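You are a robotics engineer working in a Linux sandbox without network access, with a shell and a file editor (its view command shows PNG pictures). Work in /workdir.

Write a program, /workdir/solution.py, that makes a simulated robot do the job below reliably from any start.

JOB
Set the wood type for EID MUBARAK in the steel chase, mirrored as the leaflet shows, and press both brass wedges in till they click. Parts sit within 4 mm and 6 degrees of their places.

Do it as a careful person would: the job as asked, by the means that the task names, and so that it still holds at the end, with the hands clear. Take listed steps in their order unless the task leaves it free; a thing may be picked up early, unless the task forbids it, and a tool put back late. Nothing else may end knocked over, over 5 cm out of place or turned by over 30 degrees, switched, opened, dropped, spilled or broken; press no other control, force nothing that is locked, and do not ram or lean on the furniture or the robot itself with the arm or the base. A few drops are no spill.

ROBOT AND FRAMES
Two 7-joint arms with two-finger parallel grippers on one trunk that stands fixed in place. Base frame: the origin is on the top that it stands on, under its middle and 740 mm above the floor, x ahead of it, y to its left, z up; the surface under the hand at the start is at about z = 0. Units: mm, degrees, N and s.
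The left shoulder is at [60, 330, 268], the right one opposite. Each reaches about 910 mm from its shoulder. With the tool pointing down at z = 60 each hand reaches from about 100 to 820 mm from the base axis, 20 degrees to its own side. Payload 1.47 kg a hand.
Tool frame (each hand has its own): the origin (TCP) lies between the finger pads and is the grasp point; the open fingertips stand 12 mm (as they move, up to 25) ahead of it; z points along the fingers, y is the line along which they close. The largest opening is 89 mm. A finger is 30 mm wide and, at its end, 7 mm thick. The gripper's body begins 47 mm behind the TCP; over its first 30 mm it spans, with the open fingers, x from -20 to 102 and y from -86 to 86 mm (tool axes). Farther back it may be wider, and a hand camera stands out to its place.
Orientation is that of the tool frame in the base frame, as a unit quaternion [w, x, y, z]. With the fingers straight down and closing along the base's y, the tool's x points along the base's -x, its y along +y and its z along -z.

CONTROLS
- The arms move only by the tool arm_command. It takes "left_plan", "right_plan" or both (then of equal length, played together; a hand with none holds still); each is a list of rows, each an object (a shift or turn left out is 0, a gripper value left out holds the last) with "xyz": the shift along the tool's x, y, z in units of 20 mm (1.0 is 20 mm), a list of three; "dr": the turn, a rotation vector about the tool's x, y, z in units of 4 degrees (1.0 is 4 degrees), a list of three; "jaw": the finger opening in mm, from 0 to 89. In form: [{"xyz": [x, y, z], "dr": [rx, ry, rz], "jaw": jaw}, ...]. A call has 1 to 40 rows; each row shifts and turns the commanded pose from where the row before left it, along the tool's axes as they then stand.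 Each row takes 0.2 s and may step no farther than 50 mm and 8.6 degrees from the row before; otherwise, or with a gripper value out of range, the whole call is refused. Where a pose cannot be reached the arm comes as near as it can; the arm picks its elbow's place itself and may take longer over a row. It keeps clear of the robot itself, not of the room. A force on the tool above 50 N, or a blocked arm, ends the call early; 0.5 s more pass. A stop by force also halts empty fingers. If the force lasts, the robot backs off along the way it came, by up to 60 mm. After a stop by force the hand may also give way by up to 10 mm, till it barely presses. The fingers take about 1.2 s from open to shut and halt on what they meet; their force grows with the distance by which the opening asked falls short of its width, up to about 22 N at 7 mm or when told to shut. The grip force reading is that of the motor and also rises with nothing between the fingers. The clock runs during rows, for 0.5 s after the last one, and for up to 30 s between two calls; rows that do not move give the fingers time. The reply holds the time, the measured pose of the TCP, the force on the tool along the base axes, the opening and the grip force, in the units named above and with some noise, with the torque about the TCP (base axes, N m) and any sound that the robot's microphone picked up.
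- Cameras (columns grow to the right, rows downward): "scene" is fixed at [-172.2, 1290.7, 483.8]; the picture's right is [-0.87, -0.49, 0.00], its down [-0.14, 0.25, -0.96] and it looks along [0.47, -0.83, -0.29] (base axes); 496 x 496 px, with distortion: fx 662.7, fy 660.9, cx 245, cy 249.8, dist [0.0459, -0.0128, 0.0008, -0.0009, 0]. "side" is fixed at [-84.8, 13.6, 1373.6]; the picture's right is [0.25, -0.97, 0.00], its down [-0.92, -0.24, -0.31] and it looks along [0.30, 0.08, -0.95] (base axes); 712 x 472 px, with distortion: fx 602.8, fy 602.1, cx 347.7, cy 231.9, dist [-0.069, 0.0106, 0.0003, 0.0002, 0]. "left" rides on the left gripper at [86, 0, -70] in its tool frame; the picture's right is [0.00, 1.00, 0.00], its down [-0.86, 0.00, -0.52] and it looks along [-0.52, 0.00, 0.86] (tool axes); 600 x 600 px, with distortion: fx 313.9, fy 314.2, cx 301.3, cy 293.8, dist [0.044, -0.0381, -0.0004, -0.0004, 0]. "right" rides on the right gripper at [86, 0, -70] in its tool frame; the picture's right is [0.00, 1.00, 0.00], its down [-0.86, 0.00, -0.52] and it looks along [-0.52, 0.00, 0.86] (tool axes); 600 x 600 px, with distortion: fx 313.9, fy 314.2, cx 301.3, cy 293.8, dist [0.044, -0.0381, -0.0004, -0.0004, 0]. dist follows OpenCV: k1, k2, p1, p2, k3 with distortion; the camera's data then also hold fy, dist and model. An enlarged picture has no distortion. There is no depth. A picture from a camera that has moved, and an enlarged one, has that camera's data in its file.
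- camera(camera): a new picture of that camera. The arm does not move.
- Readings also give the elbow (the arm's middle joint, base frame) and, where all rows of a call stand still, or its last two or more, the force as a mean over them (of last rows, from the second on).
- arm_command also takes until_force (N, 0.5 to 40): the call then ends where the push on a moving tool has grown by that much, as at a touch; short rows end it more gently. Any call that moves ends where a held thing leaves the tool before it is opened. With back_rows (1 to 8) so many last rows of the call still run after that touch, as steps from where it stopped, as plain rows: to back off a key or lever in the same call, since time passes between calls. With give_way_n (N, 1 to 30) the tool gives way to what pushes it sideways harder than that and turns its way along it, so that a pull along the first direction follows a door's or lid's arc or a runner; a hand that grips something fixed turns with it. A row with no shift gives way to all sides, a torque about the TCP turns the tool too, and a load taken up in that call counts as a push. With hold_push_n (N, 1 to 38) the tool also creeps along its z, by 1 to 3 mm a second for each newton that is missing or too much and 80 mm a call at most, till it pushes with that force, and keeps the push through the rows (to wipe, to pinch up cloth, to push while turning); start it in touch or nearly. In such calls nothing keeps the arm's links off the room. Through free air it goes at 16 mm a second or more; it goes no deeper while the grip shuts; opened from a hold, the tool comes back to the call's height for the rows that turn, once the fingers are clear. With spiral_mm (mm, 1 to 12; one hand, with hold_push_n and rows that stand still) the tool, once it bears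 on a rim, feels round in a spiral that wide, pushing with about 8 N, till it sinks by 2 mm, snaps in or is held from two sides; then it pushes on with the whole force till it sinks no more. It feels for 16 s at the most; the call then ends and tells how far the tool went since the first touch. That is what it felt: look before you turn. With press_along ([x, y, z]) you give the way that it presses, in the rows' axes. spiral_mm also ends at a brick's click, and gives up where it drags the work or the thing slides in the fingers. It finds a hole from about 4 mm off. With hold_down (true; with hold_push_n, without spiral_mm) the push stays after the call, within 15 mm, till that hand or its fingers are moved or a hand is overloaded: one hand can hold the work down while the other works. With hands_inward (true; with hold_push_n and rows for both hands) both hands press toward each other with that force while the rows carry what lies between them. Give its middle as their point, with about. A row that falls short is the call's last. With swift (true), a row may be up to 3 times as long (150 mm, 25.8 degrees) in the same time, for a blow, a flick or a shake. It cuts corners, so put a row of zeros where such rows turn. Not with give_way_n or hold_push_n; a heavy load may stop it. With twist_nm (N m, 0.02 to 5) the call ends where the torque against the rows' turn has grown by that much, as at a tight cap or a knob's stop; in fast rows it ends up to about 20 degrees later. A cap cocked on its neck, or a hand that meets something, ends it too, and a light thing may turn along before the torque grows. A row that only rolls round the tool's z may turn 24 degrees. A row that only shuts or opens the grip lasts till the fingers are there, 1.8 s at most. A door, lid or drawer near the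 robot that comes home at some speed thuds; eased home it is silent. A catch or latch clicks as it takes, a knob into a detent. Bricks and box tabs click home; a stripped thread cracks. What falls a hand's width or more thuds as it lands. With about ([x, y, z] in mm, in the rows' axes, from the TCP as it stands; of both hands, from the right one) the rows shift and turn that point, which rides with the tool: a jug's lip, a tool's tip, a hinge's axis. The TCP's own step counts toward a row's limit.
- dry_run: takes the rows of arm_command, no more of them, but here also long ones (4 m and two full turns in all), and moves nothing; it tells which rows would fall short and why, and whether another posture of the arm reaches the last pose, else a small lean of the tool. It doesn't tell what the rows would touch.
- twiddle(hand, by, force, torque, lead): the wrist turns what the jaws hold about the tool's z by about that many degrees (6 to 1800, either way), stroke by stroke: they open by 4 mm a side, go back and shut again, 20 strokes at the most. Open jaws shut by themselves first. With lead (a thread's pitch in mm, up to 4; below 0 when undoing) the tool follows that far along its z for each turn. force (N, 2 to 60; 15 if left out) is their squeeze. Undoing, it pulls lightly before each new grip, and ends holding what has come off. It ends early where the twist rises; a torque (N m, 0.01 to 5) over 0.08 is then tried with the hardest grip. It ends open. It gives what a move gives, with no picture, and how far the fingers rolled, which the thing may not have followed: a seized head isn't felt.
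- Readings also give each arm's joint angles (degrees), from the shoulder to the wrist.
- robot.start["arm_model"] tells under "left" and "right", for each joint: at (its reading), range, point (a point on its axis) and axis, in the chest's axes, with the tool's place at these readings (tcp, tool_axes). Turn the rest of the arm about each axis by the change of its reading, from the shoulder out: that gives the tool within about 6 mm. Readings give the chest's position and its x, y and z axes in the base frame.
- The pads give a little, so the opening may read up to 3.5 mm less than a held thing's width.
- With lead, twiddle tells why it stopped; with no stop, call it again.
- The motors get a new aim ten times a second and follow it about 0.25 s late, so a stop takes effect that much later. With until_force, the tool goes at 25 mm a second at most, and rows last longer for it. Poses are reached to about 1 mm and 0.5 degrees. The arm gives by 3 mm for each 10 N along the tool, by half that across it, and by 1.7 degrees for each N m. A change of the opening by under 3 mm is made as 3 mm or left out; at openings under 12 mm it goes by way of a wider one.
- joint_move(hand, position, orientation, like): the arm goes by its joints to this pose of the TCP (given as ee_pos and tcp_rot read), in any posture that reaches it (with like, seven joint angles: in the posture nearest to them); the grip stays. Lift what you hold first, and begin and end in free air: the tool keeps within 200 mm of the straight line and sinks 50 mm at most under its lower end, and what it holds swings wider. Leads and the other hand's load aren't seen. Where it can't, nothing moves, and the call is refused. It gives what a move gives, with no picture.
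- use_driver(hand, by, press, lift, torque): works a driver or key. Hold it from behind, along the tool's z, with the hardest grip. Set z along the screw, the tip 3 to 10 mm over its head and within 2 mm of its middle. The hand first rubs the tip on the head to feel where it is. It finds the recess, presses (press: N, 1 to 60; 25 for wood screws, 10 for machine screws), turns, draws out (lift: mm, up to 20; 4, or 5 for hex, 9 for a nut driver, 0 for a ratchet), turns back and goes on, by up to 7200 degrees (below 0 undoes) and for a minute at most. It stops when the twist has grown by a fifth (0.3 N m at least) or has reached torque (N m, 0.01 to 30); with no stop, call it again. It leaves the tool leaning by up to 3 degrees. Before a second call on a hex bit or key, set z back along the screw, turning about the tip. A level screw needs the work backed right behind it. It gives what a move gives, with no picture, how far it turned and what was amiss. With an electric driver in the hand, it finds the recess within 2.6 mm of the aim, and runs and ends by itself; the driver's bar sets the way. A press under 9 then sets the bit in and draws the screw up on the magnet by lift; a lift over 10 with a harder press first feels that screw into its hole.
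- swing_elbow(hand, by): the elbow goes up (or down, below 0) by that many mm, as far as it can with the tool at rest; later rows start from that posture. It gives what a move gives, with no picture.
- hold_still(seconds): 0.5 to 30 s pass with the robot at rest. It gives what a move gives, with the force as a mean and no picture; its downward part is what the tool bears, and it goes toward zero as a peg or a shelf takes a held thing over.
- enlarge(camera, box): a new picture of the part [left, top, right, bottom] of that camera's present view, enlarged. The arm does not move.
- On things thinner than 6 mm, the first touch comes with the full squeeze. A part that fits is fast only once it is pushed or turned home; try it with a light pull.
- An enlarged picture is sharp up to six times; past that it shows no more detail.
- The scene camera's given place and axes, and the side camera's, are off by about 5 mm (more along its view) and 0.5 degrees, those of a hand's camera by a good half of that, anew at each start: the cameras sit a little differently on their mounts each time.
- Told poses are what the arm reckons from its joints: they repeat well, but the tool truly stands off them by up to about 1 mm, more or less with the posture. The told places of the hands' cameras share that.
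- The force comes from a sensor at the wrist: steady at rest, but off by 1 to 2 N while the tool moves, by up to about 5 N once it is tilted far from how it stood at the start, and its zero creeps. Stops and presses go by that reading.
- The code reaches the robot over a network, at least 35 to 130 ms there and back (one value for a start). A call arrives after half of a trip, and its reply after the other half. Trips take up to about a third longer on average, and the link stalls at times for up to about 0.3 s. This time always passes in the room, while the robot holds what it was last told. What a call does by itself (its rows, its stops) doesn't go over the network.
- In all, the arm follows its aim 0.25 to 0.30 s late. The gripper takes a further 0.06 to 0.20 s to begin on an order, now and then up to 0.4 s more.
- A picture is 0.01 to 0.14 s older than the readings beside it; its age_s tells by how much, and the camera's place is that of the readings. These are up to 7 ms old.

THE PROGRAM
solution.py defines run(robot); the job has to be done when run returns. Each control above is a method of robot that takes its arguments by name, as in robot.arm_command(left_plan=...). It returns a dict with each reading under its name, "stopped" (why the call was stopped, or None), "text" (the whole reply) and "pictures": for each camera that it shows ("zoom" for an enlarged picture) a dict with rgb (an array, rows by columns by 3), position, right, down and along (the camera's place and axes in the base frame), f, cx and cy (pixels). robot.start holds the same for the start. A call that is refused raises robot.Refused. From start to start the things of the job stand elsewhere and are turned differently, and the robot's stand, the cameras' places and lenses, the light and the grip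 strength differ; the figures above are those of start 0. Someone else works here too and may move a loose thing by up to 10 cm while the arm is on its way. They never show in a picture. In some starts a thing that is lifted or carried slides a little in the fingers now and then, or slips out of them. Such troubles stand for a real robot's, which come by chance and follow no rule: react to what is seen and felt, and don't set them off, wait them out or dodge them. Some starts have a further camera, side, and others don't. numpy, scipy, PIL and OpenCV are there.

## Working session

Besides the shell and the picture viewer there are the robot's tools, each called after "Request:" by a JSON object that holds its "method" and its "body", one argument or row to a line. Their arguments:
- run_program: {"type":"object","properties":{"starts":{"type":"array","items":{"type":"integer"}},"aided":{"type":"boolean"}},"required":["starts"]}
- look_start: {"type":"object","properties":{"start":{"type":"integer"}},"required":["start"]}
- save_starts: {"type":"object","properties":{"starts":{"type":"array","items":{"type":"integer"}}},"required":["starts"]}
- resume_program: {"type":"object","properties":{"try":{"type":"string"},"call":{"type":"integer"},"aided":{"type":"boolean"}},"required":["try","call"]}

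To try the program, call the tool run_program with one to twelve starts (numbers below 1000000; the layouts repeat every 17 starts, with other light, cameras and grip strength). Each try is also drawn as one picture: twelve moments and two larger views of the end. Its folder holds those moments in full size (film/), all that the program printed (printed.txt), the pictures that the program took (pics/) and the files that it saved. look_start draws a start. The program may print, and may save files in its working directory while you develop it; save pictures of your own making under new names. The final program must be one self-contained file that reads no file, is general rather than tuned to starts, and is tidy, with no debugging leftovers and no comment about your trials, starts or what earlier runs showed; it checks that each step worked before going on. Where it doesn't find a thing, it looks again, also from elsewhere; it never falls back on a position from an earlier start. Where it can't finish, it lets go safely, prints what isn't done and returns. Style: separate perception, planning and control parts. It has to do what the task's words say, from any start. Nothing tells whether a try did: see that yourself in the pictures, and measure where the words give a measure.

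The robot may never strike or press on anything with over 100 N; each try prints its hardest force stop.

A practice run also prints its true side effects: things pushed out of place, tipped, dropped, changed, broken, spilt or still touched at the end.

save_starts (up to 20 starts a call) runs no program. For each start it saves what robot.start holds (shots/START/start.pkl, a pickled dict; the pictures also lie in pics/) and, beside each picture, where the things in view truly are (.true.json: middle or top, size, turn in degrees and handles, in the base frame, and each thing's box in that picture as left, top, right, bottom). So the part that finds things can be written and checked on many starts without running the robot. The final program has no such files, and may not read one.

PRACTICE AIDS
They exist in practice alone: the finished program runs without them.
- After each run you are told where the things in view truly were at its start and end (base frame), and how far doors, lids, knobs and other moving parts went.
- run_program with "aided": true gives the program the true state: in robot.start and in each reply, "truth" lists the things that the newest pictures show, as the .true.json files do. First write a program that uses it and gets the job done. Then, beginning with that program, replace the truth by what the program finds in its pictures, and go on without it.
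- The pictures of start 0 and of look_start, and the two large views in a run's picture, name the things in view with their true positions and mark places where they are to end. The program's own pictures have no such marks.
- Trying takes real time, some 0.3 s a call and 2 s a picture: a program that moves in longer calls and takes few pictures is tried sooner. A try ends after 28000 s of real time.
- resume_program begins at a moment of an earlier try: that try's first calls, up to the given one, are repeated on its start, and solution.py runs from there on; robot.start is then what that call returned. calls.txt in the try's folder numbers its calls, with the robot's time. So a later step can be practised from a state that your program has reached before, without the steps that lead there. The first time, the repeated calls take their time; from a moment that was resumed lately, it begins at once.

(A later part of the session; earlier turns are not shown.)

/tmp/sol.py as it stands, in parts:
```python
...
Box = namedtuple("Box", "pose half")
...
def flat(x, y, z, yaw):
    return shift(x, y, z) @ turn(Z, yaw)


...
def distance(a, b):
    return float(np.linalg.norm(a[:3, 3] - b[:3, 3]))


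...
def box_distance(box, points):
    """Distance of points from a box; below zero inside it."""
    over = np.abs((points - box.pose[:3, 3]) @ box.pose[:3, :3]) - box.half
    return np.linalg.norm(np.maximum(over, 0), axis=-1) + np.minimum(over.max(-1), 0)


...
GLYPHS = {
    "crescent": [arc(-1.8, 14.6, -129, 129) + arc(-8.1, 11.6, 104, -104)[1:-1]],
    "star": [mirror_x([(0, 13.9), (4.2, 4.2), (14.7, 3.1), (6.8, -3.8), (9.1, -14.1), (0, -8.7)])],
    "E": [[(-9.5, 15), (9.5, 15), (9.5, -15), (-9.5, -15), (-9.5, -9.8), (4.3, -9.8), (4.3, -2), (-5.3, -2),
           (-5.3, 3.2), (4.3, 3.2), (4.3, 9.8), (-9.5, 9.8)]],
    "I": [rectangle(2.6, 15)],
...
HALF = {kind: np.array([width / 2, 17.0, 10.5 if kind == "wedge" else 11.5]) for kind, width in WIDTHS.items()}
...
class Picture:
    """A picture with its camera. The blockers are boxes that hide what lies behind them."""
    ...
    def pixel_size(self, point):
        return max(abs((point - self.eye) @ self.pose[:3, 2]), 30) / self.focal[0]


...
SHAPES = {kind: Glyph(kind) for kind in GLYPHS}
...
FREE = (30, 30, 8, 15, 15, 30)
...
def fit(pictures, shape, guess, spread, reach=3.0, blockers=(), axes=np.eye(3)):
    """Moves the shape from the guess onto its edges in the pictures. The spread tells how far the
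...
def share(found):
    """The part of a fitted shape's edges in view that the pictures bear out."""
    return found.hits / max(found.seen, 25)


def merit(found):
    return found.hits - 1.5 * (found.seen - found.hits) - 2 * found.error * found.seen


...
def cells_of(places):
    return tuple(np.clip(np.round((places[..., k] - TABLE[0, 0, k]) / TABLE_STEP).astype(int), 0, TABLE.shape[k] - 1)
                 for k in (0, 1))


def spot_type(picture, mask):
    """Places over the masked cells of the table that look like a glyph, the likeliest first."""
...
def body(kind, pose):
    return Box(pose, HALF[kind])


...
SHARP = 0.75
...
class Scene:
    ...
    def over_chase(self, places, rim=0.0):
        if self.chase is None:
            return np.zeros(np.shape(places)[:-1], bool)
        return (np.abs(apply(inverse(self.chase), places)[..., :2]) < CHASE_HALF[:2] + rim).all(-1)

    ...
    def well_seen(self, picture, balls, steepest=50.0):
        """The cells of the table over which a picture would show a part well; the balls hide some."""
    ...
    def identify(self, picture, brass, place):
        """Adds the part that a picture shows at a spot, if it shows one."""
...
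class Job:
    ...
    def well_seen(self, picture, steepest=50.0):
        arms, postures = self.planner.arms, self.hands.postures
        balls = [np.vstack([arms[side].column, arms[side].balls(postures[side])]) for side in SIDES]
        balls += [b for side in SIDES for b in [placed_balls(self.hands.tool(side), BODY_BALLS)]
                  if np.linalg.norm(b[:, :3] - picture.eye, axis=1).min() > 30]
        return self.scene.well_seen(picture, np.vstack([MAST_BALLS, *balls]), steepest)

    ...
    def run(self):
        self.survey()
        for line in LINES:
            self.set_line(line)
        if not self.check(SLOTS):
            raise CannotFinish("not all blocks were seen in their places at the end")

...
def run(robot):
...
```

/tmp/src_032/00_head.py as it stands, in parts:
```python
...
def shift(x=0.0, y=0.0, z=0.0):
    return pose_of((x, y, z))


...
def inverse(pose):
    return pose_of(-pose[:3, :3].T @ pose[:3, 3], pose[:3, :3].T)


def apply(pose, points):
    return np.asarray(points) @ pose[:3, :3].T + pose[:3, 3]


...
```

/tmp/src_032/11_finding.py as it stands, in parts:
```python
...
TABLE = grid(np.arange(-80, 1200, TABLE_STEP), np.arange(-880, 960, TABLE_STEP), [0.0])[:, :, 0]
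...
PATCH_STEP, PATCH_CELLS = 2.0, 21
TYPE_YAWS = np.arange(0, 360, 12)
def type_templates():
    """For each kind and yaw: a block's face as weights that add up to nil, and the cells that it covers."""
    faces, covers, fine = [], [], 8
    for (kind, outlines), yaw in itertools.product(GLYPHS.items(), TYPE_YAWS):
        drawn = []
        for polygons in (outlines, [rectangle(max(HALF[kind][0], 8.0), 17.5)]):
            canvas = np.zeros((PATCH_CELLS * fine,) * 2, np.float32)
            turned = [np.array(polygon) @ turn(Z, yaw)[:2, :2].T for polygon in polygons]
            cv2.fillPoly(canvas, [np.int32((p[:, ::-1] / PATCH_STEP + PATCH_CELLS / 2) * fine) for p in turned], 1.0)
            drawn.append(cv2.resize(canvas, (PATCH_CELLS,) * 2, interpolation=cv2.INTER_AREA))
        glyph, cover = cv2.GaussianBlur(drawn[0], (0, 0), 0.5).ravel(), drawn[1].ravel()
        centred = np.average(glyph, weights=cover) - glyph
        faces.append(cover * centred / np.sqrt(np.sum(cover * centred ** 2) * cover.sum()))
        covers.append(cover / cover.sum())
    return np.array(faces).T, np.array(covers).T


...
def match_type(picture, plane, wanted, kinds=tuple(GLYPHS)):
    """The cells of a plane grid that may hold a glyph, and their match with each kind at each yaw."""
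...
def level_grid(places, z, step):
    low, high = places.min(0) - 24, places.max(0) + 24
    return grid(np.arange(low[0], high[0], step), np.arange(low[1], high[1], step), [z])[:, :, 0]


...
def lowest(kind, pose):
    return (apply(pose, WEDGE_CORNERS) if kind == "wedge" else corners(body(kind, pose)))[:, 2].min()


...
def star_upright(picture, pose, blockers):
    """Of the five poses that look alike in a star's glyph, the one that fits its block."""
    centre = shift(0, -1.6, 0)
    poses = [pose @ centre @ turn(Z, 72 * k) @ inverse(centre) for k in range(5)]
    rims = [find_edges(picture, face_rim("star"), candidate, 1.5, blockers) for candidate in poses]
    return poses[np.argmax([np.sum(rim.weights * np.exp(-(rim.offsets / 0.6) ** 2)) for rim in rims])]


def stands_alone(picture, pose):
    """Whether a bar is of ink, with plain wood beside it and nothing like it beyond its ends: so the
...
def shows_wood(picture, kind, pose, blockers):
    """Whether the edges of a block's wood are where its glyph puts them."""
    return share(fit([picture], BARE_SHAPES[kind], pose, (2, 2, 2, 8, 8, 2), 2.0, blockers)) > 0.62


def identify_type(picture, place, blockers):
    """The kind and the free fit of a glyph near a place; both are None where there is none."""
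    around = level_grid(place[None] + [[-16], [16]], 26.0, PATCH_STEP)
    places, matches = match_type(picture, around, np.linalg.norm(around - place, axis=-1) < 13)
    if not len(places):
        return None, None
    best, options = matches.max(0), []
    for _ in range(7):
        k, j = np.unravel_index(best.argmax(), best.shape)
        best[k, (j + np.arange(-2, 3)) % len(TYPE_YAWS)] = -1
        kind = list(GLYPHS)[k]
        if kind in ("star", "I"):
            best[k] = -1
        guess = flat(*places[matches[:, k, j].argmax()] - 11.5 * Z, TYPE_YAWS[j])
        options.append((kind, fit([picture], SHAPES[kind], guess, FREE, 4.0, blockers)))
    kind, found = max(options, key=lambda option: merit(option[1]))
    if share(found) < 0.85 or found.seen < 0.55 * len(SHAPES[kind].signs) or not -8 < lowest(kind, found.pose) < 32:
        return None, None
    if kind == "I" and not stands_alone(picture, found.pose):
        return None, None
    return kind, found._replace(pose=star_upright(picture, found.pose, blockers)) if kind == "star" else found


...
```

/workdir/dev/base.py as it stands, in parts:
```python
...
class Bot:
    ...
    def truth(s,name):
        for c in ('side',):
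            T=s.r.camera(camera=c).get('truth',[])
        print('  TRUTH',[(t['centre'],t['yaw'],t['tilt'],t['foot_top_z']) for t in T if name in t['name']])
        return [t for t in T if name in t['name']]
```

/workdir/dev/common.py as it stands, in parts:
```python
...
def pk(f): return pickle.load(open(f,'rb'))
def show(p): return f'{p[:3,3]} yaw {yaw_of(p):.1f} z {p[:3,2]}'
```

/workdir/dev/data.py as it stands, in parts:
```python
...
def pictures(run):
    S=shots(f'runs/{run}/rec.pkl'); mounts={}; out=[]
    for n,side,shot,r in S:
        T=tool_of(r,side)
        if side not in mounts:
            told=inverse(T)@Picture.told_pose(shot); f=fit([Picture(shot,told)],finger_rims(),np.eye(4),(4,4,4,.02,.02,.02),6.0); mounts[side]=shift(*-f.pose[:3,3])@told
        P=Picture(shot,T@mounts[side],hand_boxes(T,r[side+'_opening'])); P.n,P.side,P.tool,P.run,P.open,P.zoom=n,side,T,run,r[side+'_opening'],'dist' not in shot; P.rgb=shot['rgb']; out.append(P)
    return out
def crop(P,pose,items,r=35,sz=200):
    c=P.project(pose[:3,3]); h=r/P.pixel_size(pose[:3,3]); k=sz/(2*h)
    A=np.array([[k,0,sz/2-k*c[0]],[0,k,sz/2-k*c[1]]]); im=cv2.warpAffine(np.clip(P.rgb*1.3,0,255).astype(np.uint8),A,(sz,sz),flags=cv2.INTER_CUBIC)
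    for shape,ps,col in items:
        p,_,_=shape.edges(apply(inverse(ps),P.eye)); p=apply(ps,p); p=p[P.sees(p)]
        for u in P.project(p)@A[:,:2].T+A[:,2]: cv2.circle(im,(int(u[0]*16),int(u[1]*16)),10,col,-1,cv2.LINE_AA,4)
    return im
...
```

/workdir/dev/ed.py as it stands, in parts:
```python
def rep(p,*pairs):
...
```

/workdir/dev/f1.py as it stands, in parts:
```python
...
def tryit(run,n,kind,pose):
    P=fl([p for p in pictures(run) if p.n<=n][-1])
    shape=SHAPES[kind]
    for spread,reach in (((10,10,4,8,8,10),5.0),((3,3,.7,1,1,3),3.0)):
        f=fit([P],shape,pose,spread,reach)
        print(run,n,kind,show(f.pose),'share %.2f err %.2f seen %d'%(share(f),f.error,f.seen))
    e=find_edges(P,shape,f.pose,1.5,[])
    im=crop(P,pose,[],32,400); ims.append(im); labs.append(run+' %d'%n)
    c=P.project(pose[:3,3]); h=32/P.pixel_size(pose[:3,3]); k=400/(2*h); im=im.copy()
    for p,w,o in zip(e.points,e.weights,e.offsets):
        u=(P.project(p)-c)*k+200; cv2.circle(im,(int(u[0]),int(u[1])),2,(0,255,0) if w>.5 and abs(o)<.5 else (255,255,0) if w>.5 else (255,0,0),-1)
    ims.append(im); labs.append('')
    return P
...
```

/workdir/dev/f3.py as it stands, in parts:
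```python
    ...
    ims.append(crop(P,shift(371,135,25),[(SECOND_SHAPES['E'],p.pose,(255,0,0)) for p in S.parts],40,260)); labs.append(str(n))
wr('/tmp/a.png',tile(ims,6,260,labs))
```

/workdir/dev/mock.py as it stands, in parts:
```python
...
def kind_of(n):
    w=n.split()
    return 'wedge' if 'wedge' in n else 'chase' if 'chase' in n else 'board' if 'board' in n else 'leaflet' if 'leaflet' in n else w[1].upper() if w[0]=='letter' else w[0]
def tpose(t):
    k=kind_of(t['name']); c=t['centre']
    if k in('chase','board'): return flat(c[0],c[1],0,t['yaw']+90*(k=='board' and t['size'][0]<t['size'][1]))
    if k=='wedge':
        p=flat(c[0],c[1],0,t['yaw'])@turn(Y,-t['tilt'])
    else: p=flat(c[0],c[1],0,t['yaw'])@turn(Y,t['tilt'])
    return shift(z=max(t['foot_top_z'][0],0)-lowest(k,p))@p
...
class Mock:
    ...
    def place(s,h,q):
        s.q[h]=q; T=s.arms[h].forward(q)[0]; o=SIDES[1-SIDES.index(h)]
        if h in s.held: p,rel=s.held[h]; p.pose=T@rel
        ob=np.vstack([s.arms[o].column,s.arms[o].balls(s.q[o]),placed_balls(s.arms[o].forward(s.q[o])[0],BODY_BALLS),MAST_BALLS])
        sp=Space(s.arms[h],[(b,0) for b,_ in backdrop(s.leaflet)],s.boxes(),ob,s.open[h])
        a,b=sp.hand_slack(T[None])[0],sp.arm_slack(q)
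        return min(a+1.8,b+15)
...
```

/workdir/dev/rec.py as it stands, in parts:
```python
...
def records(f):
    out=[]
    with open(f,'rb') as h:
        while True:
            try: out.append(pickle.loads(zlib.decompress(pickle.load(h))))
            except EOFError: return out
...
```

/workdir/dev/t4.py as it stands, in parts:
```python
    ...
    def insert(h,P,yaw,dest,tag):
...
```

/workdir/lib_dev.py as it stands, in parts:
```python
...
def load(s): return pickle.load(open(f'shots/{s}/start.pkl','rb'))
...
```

```bash
cd /workdir; cat dev/rec.py | head -40; cat lib_dev.py | head -40; cat dev/wrap.py | head -80; du -sh runs; df -h . | tail -1
```

```text
import pickle,zlib
def records(f):
    out=[]
    with open(f,'rb') as h:
        while True:
            try: out.append(pickle.loads(zlib.decompress(pickle.load(h))))
            except EOFError: return out
def shots(f):
    """(call number, side, shot, last readings) of a recording"""
    out=[]; n=0
    for name,k,r in records(f):
        if isinstance(r,str): continue
        if name=='start':
            last=r; out+=[(0,s,r['pictures'][s],r) for s in('left','right')]; continue
        n+=1
        if name in('camera','enlarge'):
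            if k['camera'] in('left','right'): out.append((n,k['camera'],list(r['pictures'].values())[0],last))
        elif 't' in r and name!='dry_run': last=r
    return out
import pickle, json, glob, numpy as np, cv2
def load(s): return pickle.load(open(f'shots/{s}/start.pkl','rb'))
def truth(s):
    out=[]
    for f in sorted(glob.glob(f'shots/{s}/pics/*.true.json')):
        for t in json.load(open(f))['things']:
            if not any(o['name']==t['name'] and o['centre']==t['centre'] for o in out): out.append(t)
    return out
from scipy.spatial.transform import Rotation as Rot
def Rz(a): return Rot.from_euler('z',a,degrees=True).as_matrix()
def proj(c,P):
    d=np.asarray(P,float)-c['position']; z=d@c['along']; x=d@c['right']/z; y=d@c['down']/z
    if 'dist' in c:
        k1,k2,p1,p2,k3=c['dist']; r2=x*x+y*y; k=1+k1*r2+k2*r2*r2
        x,y=x*k+2*p1*x*y+p2*(r2+2*x*x), y*k+p1*(r2+2*y*y)+2*p2*x*y
    return np.stack([c['cx']+c['f']*x,c['cy']+c.get('fy',c['f'])*y],-1)
def rect(c,P,R,hx,hy,s):
    xs=np.arange(-hx*s,hx*s+1)/s; ys=np.arange(hy*s,-hy*s-1,-1)/s
    X,Y=np.meshgrid(xs,ys); W=np.array(P)+X[...,None]*R[:,0]+Y[...,None]*R[:,1]
    uv=proj(c,W).astype(np.float32)
    return cv2.remap(c['rgb'],uv[...,0],uv[...,1],cv2.INTER_CUBIC)
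def wr(f,im): cv2.imwrite(f,cv2.cvtColor(im,cv2.COLOR_RGB2BGR) if im.ndim==3 else im)


# ---------------- development wrapper ----------------
import pickle as _pickle, time as _time, traceback as _tb, zlib as _zlib, os as _os
_LOG = [None]; _T = [0.0, 0]
def _show(p): return '(%.1f %.1f %.1f yaw %.1f tilt %.1f)' % (*p[:3, 3], yaw_of(p), np.degrees(np.arccos(np.clip(p[2, 2], -1, 1))))
def _fmt(a):
    if isinstance(a, Part): return '%s%s%s' % (a.kind, '' if a.sure else '?', _show(a.pose))
    if isinstance(a, Step): return 'Step(%.1f %s %s final=%s g=%s open %.0f goal %s)' % (a.cost, a.side, a.key[1], a.final, np.round(a.grasp.pose[:3, 3], 1), a.grasp.opening, _show(a.goal))
    if isinstance(a, Slot): return 'slot:' + a.kind
    if isinstance(a, Picture): return 'pic'
    if isinstance(a, np.ndarray):
        if a.shape == (4, 4): return _show(a)
        return str(np.round(a, 1).tolist()) if a.size <= 7 else 'arr%s' % (a.shape,)
    if isinstance(a, (list, tuple)): return '[%s]' % ' '.join(map(_fmt, a)) if len(a) <= 4 else 'list%d' % len(a)
    if callable(a): return 'fn'
    if isinstance(a, float): return '%.2f' % a
    return str(a)[:90]
def log(*a):
    if _LOG[0]: _LOG[0].write('%4d %6.1f %s\n' % (_T[1], _T[0], ' '.join(x if isinstance(x, str) else _fmt(x) for x in a))); _LOG[0].flush()
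_depth = [0]
def _trace(cls, name, before=False):
    f = getattr(cls, name)
    def g(self, *a, **k):
        if before: log('  ' * _depth[0] + '> ' + name, *a)
        t = _time.process_time(); _depth[0] += 1
        try: r = f(self, *a, **k)
        finally: _depth[0] -= 1
        log('  ' * _depth[0] + '< ' + name, *a, '=>', r, '[%.1fs]' % (_time.process_time() - t), _show(self.chase) if name == 'follow_chase' and r else '')
        return r
    setattr(cls, name, g)
for _n in ('fill', 'press', 'take_step', 'survey', 'study_wedge', 'study_block', 'look_round', 'search', 'put_aside', 'check', 'find', 'find_parts', 'is_fast'):
    if hasattr(Job, _n): _trace(Job, _n, True)
for _c, _ns in ((Job, ('pick', 'put', 'lower', 'work_in', 'travel', 'carry', 'find_leaflet')), (Planner, ('next_step', 'clearing')), (Hands, ('calibrate',)),
                (Scene, ('follow_chase', 'follow_part', 'identify', 'find_taper', 'follow_held', 'misfit', 'find_tumbled', 'find_bare', 'find_glyph', 'forget'))):
    for _n in _ns:
        if hasattr(_c, _n): _trace(_c, _n)
class _Recorder:
    def __init__(s, robot, out):
        s._r, s._f = robot, out and open(out, 'wb'); s.start, s.Refused = robot.start, robot.Refused
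        s._save(('start', {}, robot.start))
    def _save(s, item):
        if s._f: _pickle.dump(_zlib.compress(_pickle.dumps(item), 1), s._f); s._f.flush()
    def __getattr__(s, name):
        def call(**k):
            try: r = getattr(s._r, name)(**k)
            except s.Refused as e:
                log('    REFUSED', name, str(e)[:300]); s._save((name, k, str(e))); raise
            _T[0] = r.get('t', _T[0]); _T[1] += 1; s._save((name, k, r))
            side = k.get('hand') or ('left' if 'left_plan' in k else 'right')
            if name in ('arm_command', 'joint_move'):
                rows = k.get(side + '_plan', [])
                log('      .', name[:3], side, 'n=%d' % len(rows), 'jaw=%s' % rows[0]['jaw'] if rows and 'jaw' in rows[0] else '', str(r[side + '_ee_pos']), 'o=%s' % r[side + '_opening'],
                    'F', str(r[side + '_contact_force']), 'q', str([round(x) for x in r[side + '_joint angles']]), 'STOP ' + str(r['stopped'])[:110] if r.get('stopped') else '', 'HEARD ' + str(r['heard']) if r.get('heard') else '')
            elif name == 'dry_run':
                if any('short' in x for x in r): log('      . dry', r['text'][:400])
            else: log('      .', name, str(k))
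            return r
        return call
_run = run
def run(robot, out='rec.pkl', logname='log.txt'):
    _LOG[0] = open(logname, 'w'); _T[:] = 0.0, 0; t = _time.time()
    try: _run(_Recorder(robot, out))
    except Exception:
        log(_tb.format_exc()); print(_tb.format_exc()[-700:])
    print('sim %.0f s, real %.0f s, %d calls' % (_T[0], _time.time() - t, _T[1]))
14G	runs
/dev/vda        252G   17G   65G  21% /
```

```bash
cd /workdir; cat > dev/ieval.py <<'EOF'
import sys; sys.path.insert(0,'/workdir/dev')
from data import *
import os
from multiprocessing import Pool
def early(run):
    f=f'/tmp/early/{run}.pkl'
    if os.path.exists(f): L=pk(f)
    else:
        n=0
        for name,k,r in records(f'runs/{run}/rec.pkl'):
            if name=='start' or isinstance(r,str): continue
            n+=1
            if name=='arm_command' and any(row.get('jaw',89)<40 for key in('left_plan','right_plan') for row in k.get(key,[])): break
        L=[(P.n,P.zoom,P.rgb,P.pose,P.focal,P.centre,P.dist,[(b.pose,b.half) for b in P.blockers]) for P in pictures(run) if P.n<n]
        os.makedirs('/tmp/early',exist_ok=True); pickle.dump(L,open(f,'wb'))
    out=[]
    for n,zoom,rgb,pose,focal,centre,dist,bl in L:
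        P=Picture(dict(rgb=rgb,f=focal[0],fy=focal[1],cx=centre[0],cy=centre[1],dist=dist),pose,[Box(*b) for b in bl]); P.n,P.zoom=n,zoom; out.append(P)
    return out
def ev(run):
    T=truth(int(run.split('start')[1])%17); things=[(kind_of(t['name']),tpose(t)) for t in T if kind_of(t['name'])!='leaflet']
    I=[p for k,p in things if k=='I'][0]; res=[]
    for P in early(run):
        sc=Scene(); sc.chase=[p for k,p in things if k=='chase'][0]
        sc.leaflet=flat(3000,0,0,-90)
        mask=sc.well_seen(P,np.array([[0,0,-900,1.]]),62 if P.zoom else 50)
        if not mask.any(): continue
        top=I[:3,3]+11.5*Z; inview=bool(mask[cells_of(top)])
        sp=[(s,p) for s,p in spot_type(P,mask) if s>0.7 or not sc.over_chase(p,8)]
        real=lambda p: any(box_distance(body(k,q),p-8*Z)<5 for k,q in things if k in HALF)
        near=[(round(s,2),round(float(np.linalg.norm((p-top)[:2])))) for s,p in sp if np.linalg.norm((p-top)[:2])<22]
        false=[(s,p) for s,p in sp if not real(p) and np.linalg.norm((p-top)[:2])>=22]
        found=False; wrong=[]; right=0
        if P.zoom:
            for s,p in sp:
                if P.pixel_size(p)<SHARP:
                    sc.parts=[]; part=sc.identify(P,False,p)
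                    if part is None: continue
                    if any(k==part.kind and distance(q,part.pose)<8 for k,q in things): right+=1; found|=part.kind=='I'
                    else: wrong.append((part.kind,part.pose[:3,3].round().tolist()))
        res.append(dict(run=run,n=P.n,zoom=P.zoom,inview=inview and (not P.zoom or P.pixel_size(top)<SHARP),near=near,false=len(false),found=found,wrong=wrong,right=right))
    return res
if __name__=='__main__':
    runs=[os.path.basename(r) for p in sys.argv[2:] for r in sorted(glob.glob('runs/'+p)) if os.path.exists(r+'/rec.pkl')]
    with Pool(2) as p: R=sum(p.map(ev,runs,1),[])
    pickle.dump(R,open(sys.argv[1],'wb'))
    for z in(False,True):
        A=[r for r in R if r['zoom']==z]; V=[r for r in A if r['inview']]
        print('zoom' if z else 'wide',len(A),'I in view',len(V),'spotted',sum(bool(r['near']) for r in V),'found',sum(r['found'] for r in V),'false spots',sum(r['false'] for r in A),'right',sum(r['right'] for r in A),'wrong',sum(len(r['wrong']) for r in A))
EOF
time OMP_NUM_THREADS=1 timeout 570 python3 dev/ieval.py /tmp/e0.pkl '034_*' '033_*'
```

```text
wide 137 I in view 45 spotted 45 found 0 false spots 3090 right 0 wrong 0
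zoom 444 I in view 30 spotted 30 found 28 false spots 1006 right 396 wrong 16
real	1m4.073s
user	2m1.568s
sys	0m4.359s
```

```bash
cd /workdir; python3 - <<'EOF'
import pickle
R=pickle.load(open('/tmp/e0.pkl','rb'))
for r in R:
    if r['inview'] or r['wrong']: print(r['run'][4:],r['n'],'Z' if r['zoom'] else 'w',r['near'],r['found'],r['wrong'])
EOF
python3 - <<'EOF'
import sys; sys.path.insert(0,'/workdir/dev')
from data import *
print([t for t in truth(14) if 'leaflet' in t['name']])
EOF
grep -n "leaflet" runs/034_start116/log.txt | head -3; grep -n "LEAFLET" src/00_head.py
```

```text
start111 15 w [(0.76, 1)] False []
start111 19 Z [(0.78, 1)] True []
start111 37 Z [(0.8, 2)] True []
start112 0 w [(0.73, 2)] False []
start112 7 Z [(0.78, 2)] True []
start112 13 w [(0.77, 7)] False []
start112 26 w [(0.65, 3)] False []
start113 0 w [(0.81, 2)] False []
start113 10 Z [(0.87, 2)] True []
start113 26 w [(0.81, 1)] False []
start114 0 w [(0.83, 3)] False []
start114 8 Z [] False [('star', [616.0, 462.0, 11.0])]
start114 9 Z [] False [('star', [616.0, 462.0, 11.0])]
start114 12 Z [(0.82, 1)] True []
start114 29 w [(0.78, 6)] False []
start114 30 Z [(0.86, 4)] True []
start115 0 w [(0.79, 4)] False []
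start115 9 Z [(0.76, 4)] False []
start115 10 Z [(0.81, 4)] True []
start115 16 w [(0.83, 8)] False []
start115 19 Z [(0.69, 8)] True []
start115 31 w [(0.78, 4)] False []
start116 0 w [(0.64, 12)] False []
start116 8 Z [(0.61, 12)] False []
start116 13 w [(0.56, 12)] False []
start117 0 w [(0.73, 3)] False []
start117 8 Z [(0.79, 3)] True []
start117 9 Z [(0.79, 3)] True []
start117 25 w [(0.77, 3)] False []
start118 15 w [(0.76, 3)] False []
start118 16 Z [] False [('R', [161.0, 222.0, 19.0])]
start118 18 Z [(0.77, 5)] True []
start119 3 Z [] False [('star', [459.0, 394.0, 12.0])]
start119 13 Z [(0.84, 4)] True []
start119 19 w [(0.84, 2)] False []
start119 32 w [(0.83, 5)] False []
start120 0 w [(0.76, 1)] False []
start120 0 w [(0.84, 6)] False []
start120 1 Z [(0.83, 1)] True []
start120 16 w [(0.83, 3)] False []
start120 39 Z [] False [('crescent', [485.0, -49.0, 12.0])]
start120 45 Z [] False [('crescent', [485.0, -48.0, 12.0])]
start121 13 w [(0.78, 2)] False []
start121 16 Z [(0.8, 1)] True []
start121 30 w [(0.73, 3)] False []
start122 0 w [(0.81, 2)] False []
start122 0 w [(0.68, 2)] False []
start122 4 Z [(0.82, 2)] True []
start100 13 w [(0.79, 2)] False []
start100 18 Z [(0.82, 2)] True []
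start100 20 Z [(0.82, 2)] True []
start101 24 w [(0.65, 2)] False []
start101 26 Z [(0.68, 2)] True []
start101 34 w [(0.8, 4)] False []
start102 0 w [(0.81, 1)] False []
start102 6 Z [] False [('star', [464.0, 399.0, 12.0])]
start102 14 Z [(0.85, 2)] True []
start102 21 w [(0.79, 5)] False []
start103 0 w [(0.77, 1)] False []
start103 1 Z [(0.78, 1)] True []
start105 0 w [(0.77, 1)] False []
start105 0 w [(0.66, 3)] False []
start105 4 Z [(0.83, 1)] True []
start105 10 Z [(0.75, 3)] True []
start105 29 w [(0.77, 1)] False []
start106 10 w [(0.8, 1)] False []
start107 9 Z [] False [('A', [397.0, 62.0, 19.0])]
start107 16 w [(0.78, 1)] False []
start107 18 Z [(0.78, 2)] True []
start108 2 Z [] False [('star', [424.0, 388.0, 12.0])]
start108 18 Z [] False [('star', [427.0, 380.0, 12.0])]
start108 22 w [(0.62, 2)] False []
start109 0 w [(0.58, 16)] False []
start110 0 w [(0.82, 3)] False []
start110 7 Z [] False [('star', [738.0, 441.0, 12.0])]
start110 10 Z [(0.85, 3)] True []
start110 15 w [(0.79, 6)] False []
start110 30 w [(0.8, 3)] False []
start91 3 Z [] False [('E', [373.0, 172.0, 19.0])]
start91 22 w [(0.73, 2)] False []
start91 23 Z [] False [('A', [179.0, -65.0, 19.0])]
start91 24 Z [(0.75, 2)] True [('A', [179.0, -65.0, 19.0])]
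start97 0 w [(0.82, 5)] False []
start97 2 Z [] False [('A', [431.0, 269.0, 19.0])]
start97 7 Z [] False [('A', [431.0, 269.0, 19.0])]
start97 9 Z [(0.83, 3)] True []
start97 12 Z [(0.83, 3)] True []
start97 24 w [(0.8, 9)] False []
start97 25 Z [(0.83, 8)] True []
start97 28 w [(0.82, 7)] False []
[{'name': 'type leaflet', 'centre': [617.0, 193.0, 133.0], 'size': [420.0, 193.0, 265.0], 'yaw': -89.0, 'tilt': 0, 'foot_top_z': [0.0, 265.0], 'box': [30, 296, 461, 520]}]
4:   0    0.0   < find_leaflet => [pic pic] [1.9s] 
169:LEAFLET_SIZE, LEAFLET_LEAN = (420.0, 310.0), 30.0
171:LEAFLET_PRINT = ((-185, 185, 282, 300, 0.65), (-188, -82, 196, 245, 0.3), (-58, 62, 22, 88, 0.3),
```

```bash
cd /workdir; cp -r src /tmp/src_034; cat dev/ed.py; python3 - <<'EOF'
import sys; sys.path.insert(0,'dev')
from ed import rep
rep('11_finding.py', ('def identify_type(picture, place, blockers):', '    return kind, found._replace(pose=star_upright(picture, found.pose, blockers)) if kind == "star" else found\n'),
'''def bar_guesses(places, matches):
    """Poses of the glyph I at the few separate places where it matches best."""
    scores, guesses = matches.max(1), []
    while len(guesses) < 3 and scores.max() > 0.45:
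        cell = scores.argmax()
        guesses.append(flat(*places[cell] - 11.5 * Z, TYPE_YAWS[matches[cell].argmax()]))
        scores[box_distance(Box(guesses[-1], np.array([4.5, 14, 20])), places) < 0] = 0
    return guesses


def identify_type(picture, place, blockers):
    """The kind and the free fit of a glyph near a place; both are None where there is none."""
    around = level_grid(place[None] + [[-16], [16]], 26.0, PATCH_STEP)
    places, matches = match_type(picture, around, np.linalg.norm(around - place, axis=-1) < 17)
    kinds, is_near = list(GLYPHS), np.linalg.norm(places - place, axis=1) < 13
    if not is_near.any():
        return None, None
    bars = [fit([picture], SHAPES["I"], guess, FREE, 4.0, blockers)
            for guess in bar_guesses(places, matches[:, kinds.index("I")])]
    options = [("I", found) for found in bars if stands_alone(picture, found.pose)]
    places, matches = places[is_near], matches[is_near]
    best = matches.max(0)
    best[kinds.index("I")] = -1
    for _ in range(6):
        k, j = np.unravel_index(best.argmax(), best.shape)
        best[k, (j + np.arange(-2, 3)) % len(TYPE_YAWS)] = -1
        if kinds[k] == "star":
            best[k] = -1
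        guess = flat(*places[matches[:, k, j].argmax()] - 11.5 * Z, TYPE_YAWS[j])
        options.append((kinds[k], fit([picture], SHAPES[kinds[k]], guess, FREE, 4.0, blockers)))
    kind, found = max(options, key=lambda option: merit(option[1]))
    if share(found) < 0.85 or found.seen < 0.55 * len(SHAPES[kind].signs) or not -8 < lowest(kind, found.pose) < 32:
        return None, None
    return kind, found._replace(pose=star_upright(picture, found.pose, blockers)) if kind == "star" else found
''')
EOF
grep -n "def bar_guesses" -A36 src/11_finding.py | tail -8
time OMP_NUM_THREADS=1 timeout 570 python3 dev/ieval.py /tmp/e1.pkl '034_*' '033_*'
```

```text
def rep(p,*pairs):
    p='/workdir/src/'+p if '/' not in p else p; s=open(p).read()
    for a,b in zip(pairs[::2],pairs[1::2]):
        if isinstance(a,tuple):
            i=s.index(a[0]); j=s.index(a[1],i+1) if a[1] else len(s); s=s[:i]+b+s[j:]
        else:
            assert s.count(a)==1,(s.count(a),a); s=s.replace(a,b)
    open(p,'w').write(s)
298-        options.append((kinds[k], fit([picture], SHAPES[kinds[k]], guess, FREE, 4.0, blockers)))
299-    kind, found = max(options, key=lambda option: merit(option[1]))
300-    if share(found) < 0.85 or found.seen < 0.55 * len(SHAPES[kind].signs) or not -8 < lowest(kind, found.pose) < 32:
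301-        return None, None
302-    return kind, found._replace(pose=star_upright(picture, found.pose, blockers)) if kind == "star" else found
303-    return kind, found._replace(pose=star_upright(picture, found.pose, blockers)) if kind == "star" else found
304-
305-
wide 137 I in view 45 spotted 45 found 0 false spots 3090 right 0 wrong 0
zoom 444 I in view 30 spotted 30 found 28 false spots 1006 right 396 wrong 17
real	1m1.730s
user	1m58.070s
sys	0m3.590s
```

```bash
cd /workdir; sed -i '303d' src/11_finding.py; cat > /tmp/i3.py <<'EOF'
import sys; sys.path.insert(0,'/workdir/dev')
from ieval import *
ims=[]
for run,n in (('034_start116',8),('034_start115',9)):
    T=truth(int(run.split('start')[1])%17); I=[tpose(t) for t in T if kind_of(t['name'])=='I'][0]
    P=[p for p in early(run) if p.n==n][0]
    mask=np.linalg.norm((TABLE-I[:3,3])[...,:2],axis=-1)<40
    for s,place in spot_type(P,mask):
        print(run,'spot',s,place,'I',show(I))
        around = level_grid(place[None] + [[-16], [16]], 26.0, PATCH_STEP)
        places, matches = match_type(P, around, np.linalg.norm(around - place, axis=-1) < 17)
        items=[]
        for g in bar_guesses(places,matches[:,list(GLYPHS).index('I')]):
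            f=fit([P],SHAPES['I'],g,FREE,4.0); print('  ',show(g),'->',show(f.pose),'share %.2f'%share(f),f.seen,len(SHAPES['I'].signs),'merit %.1f'%merit(f),stands_alone(P,f.pose),shows_wood(P,'I',f.pose,[]))
            items.append((SHAPES['I'],f.pose,(0,255,0)))
        k,f=identify_type(P,place,[]); print('  id',k)
        ims.append(crop(P,I,items,35,400))
wr('/tmp/a.png',np.hstack(ims))
EOF
python3 /tmp/i3.py
```

```text
034_start116 spot 0.6186800432205201 [ 396. -100.   26.] I [396.  -88.   19.5] yaw 96.0 z [0. 0. 1.]
   [ 396.  -100.    14.5] yaw 96.0 z [0. 0. 1.] -> [399.2  -97.5   14.44] yaw 96.4 z [0. 0. 1.] share 0.44 46 46 merit -49.7 True False
   [ 382.  -102.    14.5] yaw 96.0 z [0. 0. 1.] -> [ 382.   -102.32   14.5 ] yaw 90.2 z [-0. -0.  1.] share 0.47 43 46 merit -43.4 False False
   [ 412.  -100.    14.5] yaw 84.0 z [0. 0. 1.] -> [ 407.94 -100.04   14.65] yaw 78.9 z [-0.01 -0.01  1.  ] share 0.11 46 46 merit -106.8 False False
  id None
034_start115 spot 0.7569930982589722 [582. -66.  26.] I [586.  -65.   11.5] yaw 155.0 z [0. 0. 1.]
   [582.  -66.   14.5] yaw 156.0 z [0. 0. 1.] -> [581.38 -70.08  14.49] yaw 151.2 z [0.06 0.05 1.  ] share 0.76 46 46 merit 3.9 True False
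  id None
034_start115 spot 0.7199204564094543 [592. -30.  26.] I [586.  -65.   11.5] yaw 155.0 z [0. 0. 1.]
   [596.  -14.   14.5] yaw 0.0 z [0. 0. 1.] -> [597.46 -13.68  16.33] yaw 3.2 z [-0.16  0.    0.99] share 0.45 43 46 merit -50.3 False False
   [588.  -34.   14.5] yaw 60.0 z [0. 0. 1.] -> [587.37 -35.73  13.59] yaw 59.4 z [0.   0.05 1.  ] share 0.82 43 46 merit 12.3 False False
   [596.  -28.   14.5] yaw 0.0 z [0. 0. 1.] -> [598.18 -27.97  14.98] yaw 0.6 z [-0.04  0.    1.  ] share 0.47 43 46 merit -42.3 False False
  id None
```

View /tmp/a.png

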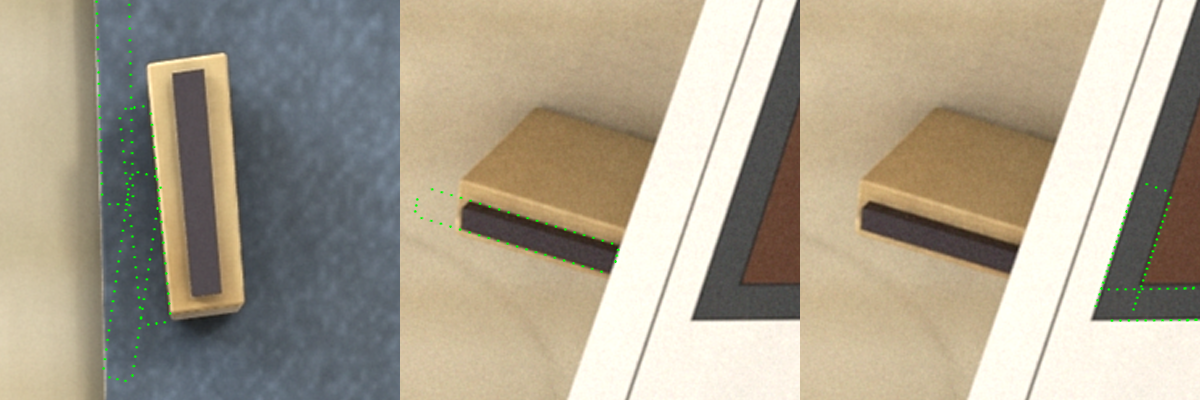

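```bash
cd /workdir; python3 - <<'EOF'
import re
s=open('dev/ieval.py').read()
s=s.replace("sc.leaflet=flat(3000,0,0,-90)","L=[t for t in T if kind_of(t['name'])=='leaflet']; sc.leaflet=flat(*L[0]['centre'][:2],0,L[0]['yaw'])@shift(y=-90) if L else flat(3000,0,0,-90)")
s=s.replace("if not mask.any(): continue","mask&=(TABLE[...,0]>60)&(np.abs(apply(inverse(sc.leaflet),TABLE)[...,0])<470)\n        if not mask.any(): continue")
open('dev/ieval.py','w').write(s)
EOF
cp src/11_finding.py /tmp/11_new.py
cp /tmp/src_034/11_finding.py src/11_finding.py; OMP_NUM_THREADS=1 python3 dev/ieval.py /tmp/e0.pkl '034_*' '033_*' '032_*' '031_*'
sed -i 's/rectangle(max(HALF\[kind\]\[0\], 8.0), 17.5)/rectangle(HALF[kind][0], 17.5)/' src/11_finding.py;  OMP_NUM_THREADS=1 python3 dev/ieval.py /tmp/e2.pkl '034_*' '033_*' '032_*' '031_*'; grep -n "^HALF" -A4 src/00_head.py
```

```text
wide 268 I in view 91 spotted 89 found 0 false spots 4496 right 0 wrong 0
zoom 841 I in view 58 spotted 57 found 50 false spots 1571 right 772 wrong 34
wide 268 I in view 91 spotted 91 found 0 false spots 4287 right 0 wrong 0
zoom 841 I in view 58 spotted 58 found 55 false spots 1519 right 779 wrong 34
136:HALF = {kind: np.array([width / 2, 17.0, 10.5 if kind == "wedge" else 11.5]) for kind, width in WIDTHS.items()}
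137-WEDGE_CORNERS = np.array([(side * x, y, z) for side in (-1, 1) for y in (-16.65, 16.65)
138-                          for x, z in ((7.3, 10.15), (7.3, -3.4), (4.85, -10.15))])
139-
140-# The chase's frame lies on the table under its middle; x runs along the lines, toward their beginning.
```

```bash
cd /workdir; cp src/11_finding.py /tmp/11_tight.py
sed -i 's/rectangle(HALF\[kind\]\[0\], 17.5)/rectangle(*HALF[kind][:2])/' src/11_finding.py;  OMP_NUM_THREADS=1 python3 dev/ieval.py /tmp/e3.pkl '034_*' '033_*' '032_*' '031_*'; cp src/11_finding.py /tmp/11_tight2.py
cp /tmp/11_new.py src/11_finding.py; sed -i 's/rectangle(max(HALF\[kind\]\[0\], 8.0), 17.5)/rectangle(*HALF[kind][:2])/' src/11_finding.py;  OMP_NUM_THREADS=1 python3 dev/ieval.py /tmp/e4.pkl '034_*' '033_*' '032_*' '031_*'
python3 - <<'EOF'
import pickle
for e in '234':
  R=pickle.load(open(f'/tmp/e{e}.pkl','rb'))
  print(e,[(r['run'][4:],r['n'],r['near']) for r in R if r['inview'] and r['zoom'] and not r['found']])
  print('  wrong I',[(r['run'][4:],r['n'],w) for r in R for w in r['wrong'] if w[0]=='I'])
  print('  wide off',[(r['run'][4:],r['n'],r['near']) for r in R if r['inview'] and not r['zoom'] and (not r['near'] or r['near'][0][1]>9 or r['near'][0][0]<0.66)])
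EOF
```

```text
wide 268 I in view 91 spotted 91 found 0 false spots 4783 right 0 wrong 0
zoom 841 I in view 58 spotted 58 found 55 false spots 1675 right 779 wrong 34
wide 268 I in view 91 spotted 91 found 0 false spots 4783 right 0 wrong 0
zoom 841 I in view 58 spotted 58 found 55 false spots 1675 right 780 wrong 37
2 [('start115', 9, [(0.74, 4)]), ('start80', 6, [(0.86, 1)]), ('start80', 6, [(0.86, 1)])]
  wrong I [('start80', 6, ('I', [624.0, 250.0, 19.0])), ('start95', 19, ('I', [147.0, -5.0, 11.0])), ('start80', 6, ('I', [624.0, 250.0, 19.0]))]
  wide off [('start116', 0, [(0.6, 12)]), ('start116', 13, [(0.64, 12)]), ('start109', 0, [(0.59, 0)]), ('start92', 12, [(0.58, 0)]), ('start99', 14, [(0.62, 12)]), ('start82', 0, [(0.67, 12)]), ('start82', 23, [(0.66, 12)])]
3 [('start115', 9, [(0.74, 4)]), ('start80', 6, [(0.86, 1)]), ('start80', 6, [(0.86, 1)])]
  wrong I [('start80', 6, ('I', [624.0, 250.0, 19.0])), ('start95', 19, ('I', [147.0, -5.0, 11.0])), ('start80', 6, ('I', [624.0, 250.0, 19.0]))]
  wide off [('start116', 0, [(0.61, 12)]), ('start116', 13, [(0.67, 12)]), ('start109', 0, [(0.62, 0)]), ('start92', 12, [(0.62, 0)]), ('start99', 14, [(0.65, 12)]), ('start82', 0, [(0.69, 12)]), ('start82', 23, [(0.68, 12)])]
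4 [('start115', 9, [(0.74, 4)]), ('start80', 6, [(0.86, 1)]), ('start80', 6, [(0.86, 1)])]
  wrong I [('start110', 24, ('I', [815.0, 462.0, 19.0])), ('start80', 6, ('I', [624.0, 250.0, 19.0])), ('start95', 19, ('I', [147.0, -5.0, 11.0])), ('start96', 6, ('I', [360.0, 309.0, 11.0])), ('start79', 5, ('I', [360.0, 309.0, 11.0])), ('start80', 6, ('I', [624.0, 250.0, 19.0]))]
  wide off [('start116', 0, [(0.61, 12)]), ('start116', 13, [(0.67, 12)]), ('start109', 0, [(0.62, 0)]), ('start92', 12, [(0.62, 0)]), ('start99', 14, [(0.65, 12)]), ('start82', 0, [(0.69, 12)]), ('start82', 23, [(0.68, 12)])]
```

```bash
cd /workdir; cp /tmp/11_tight.py src/11_finding.py; diff src/11_finding.py /tmp/src_034/11_finding.py; python3 dev/mk.py dev/wrap.py; python3 -c "import solution"
```

```text
133c133
<         for polygons in (outlines, [rectangle(HALF[kind][0], 17.5)]):
---
>         for polygons in (outlines, [rectangle(max(HALF[kind][0], 8.0), 17.5)]):
```

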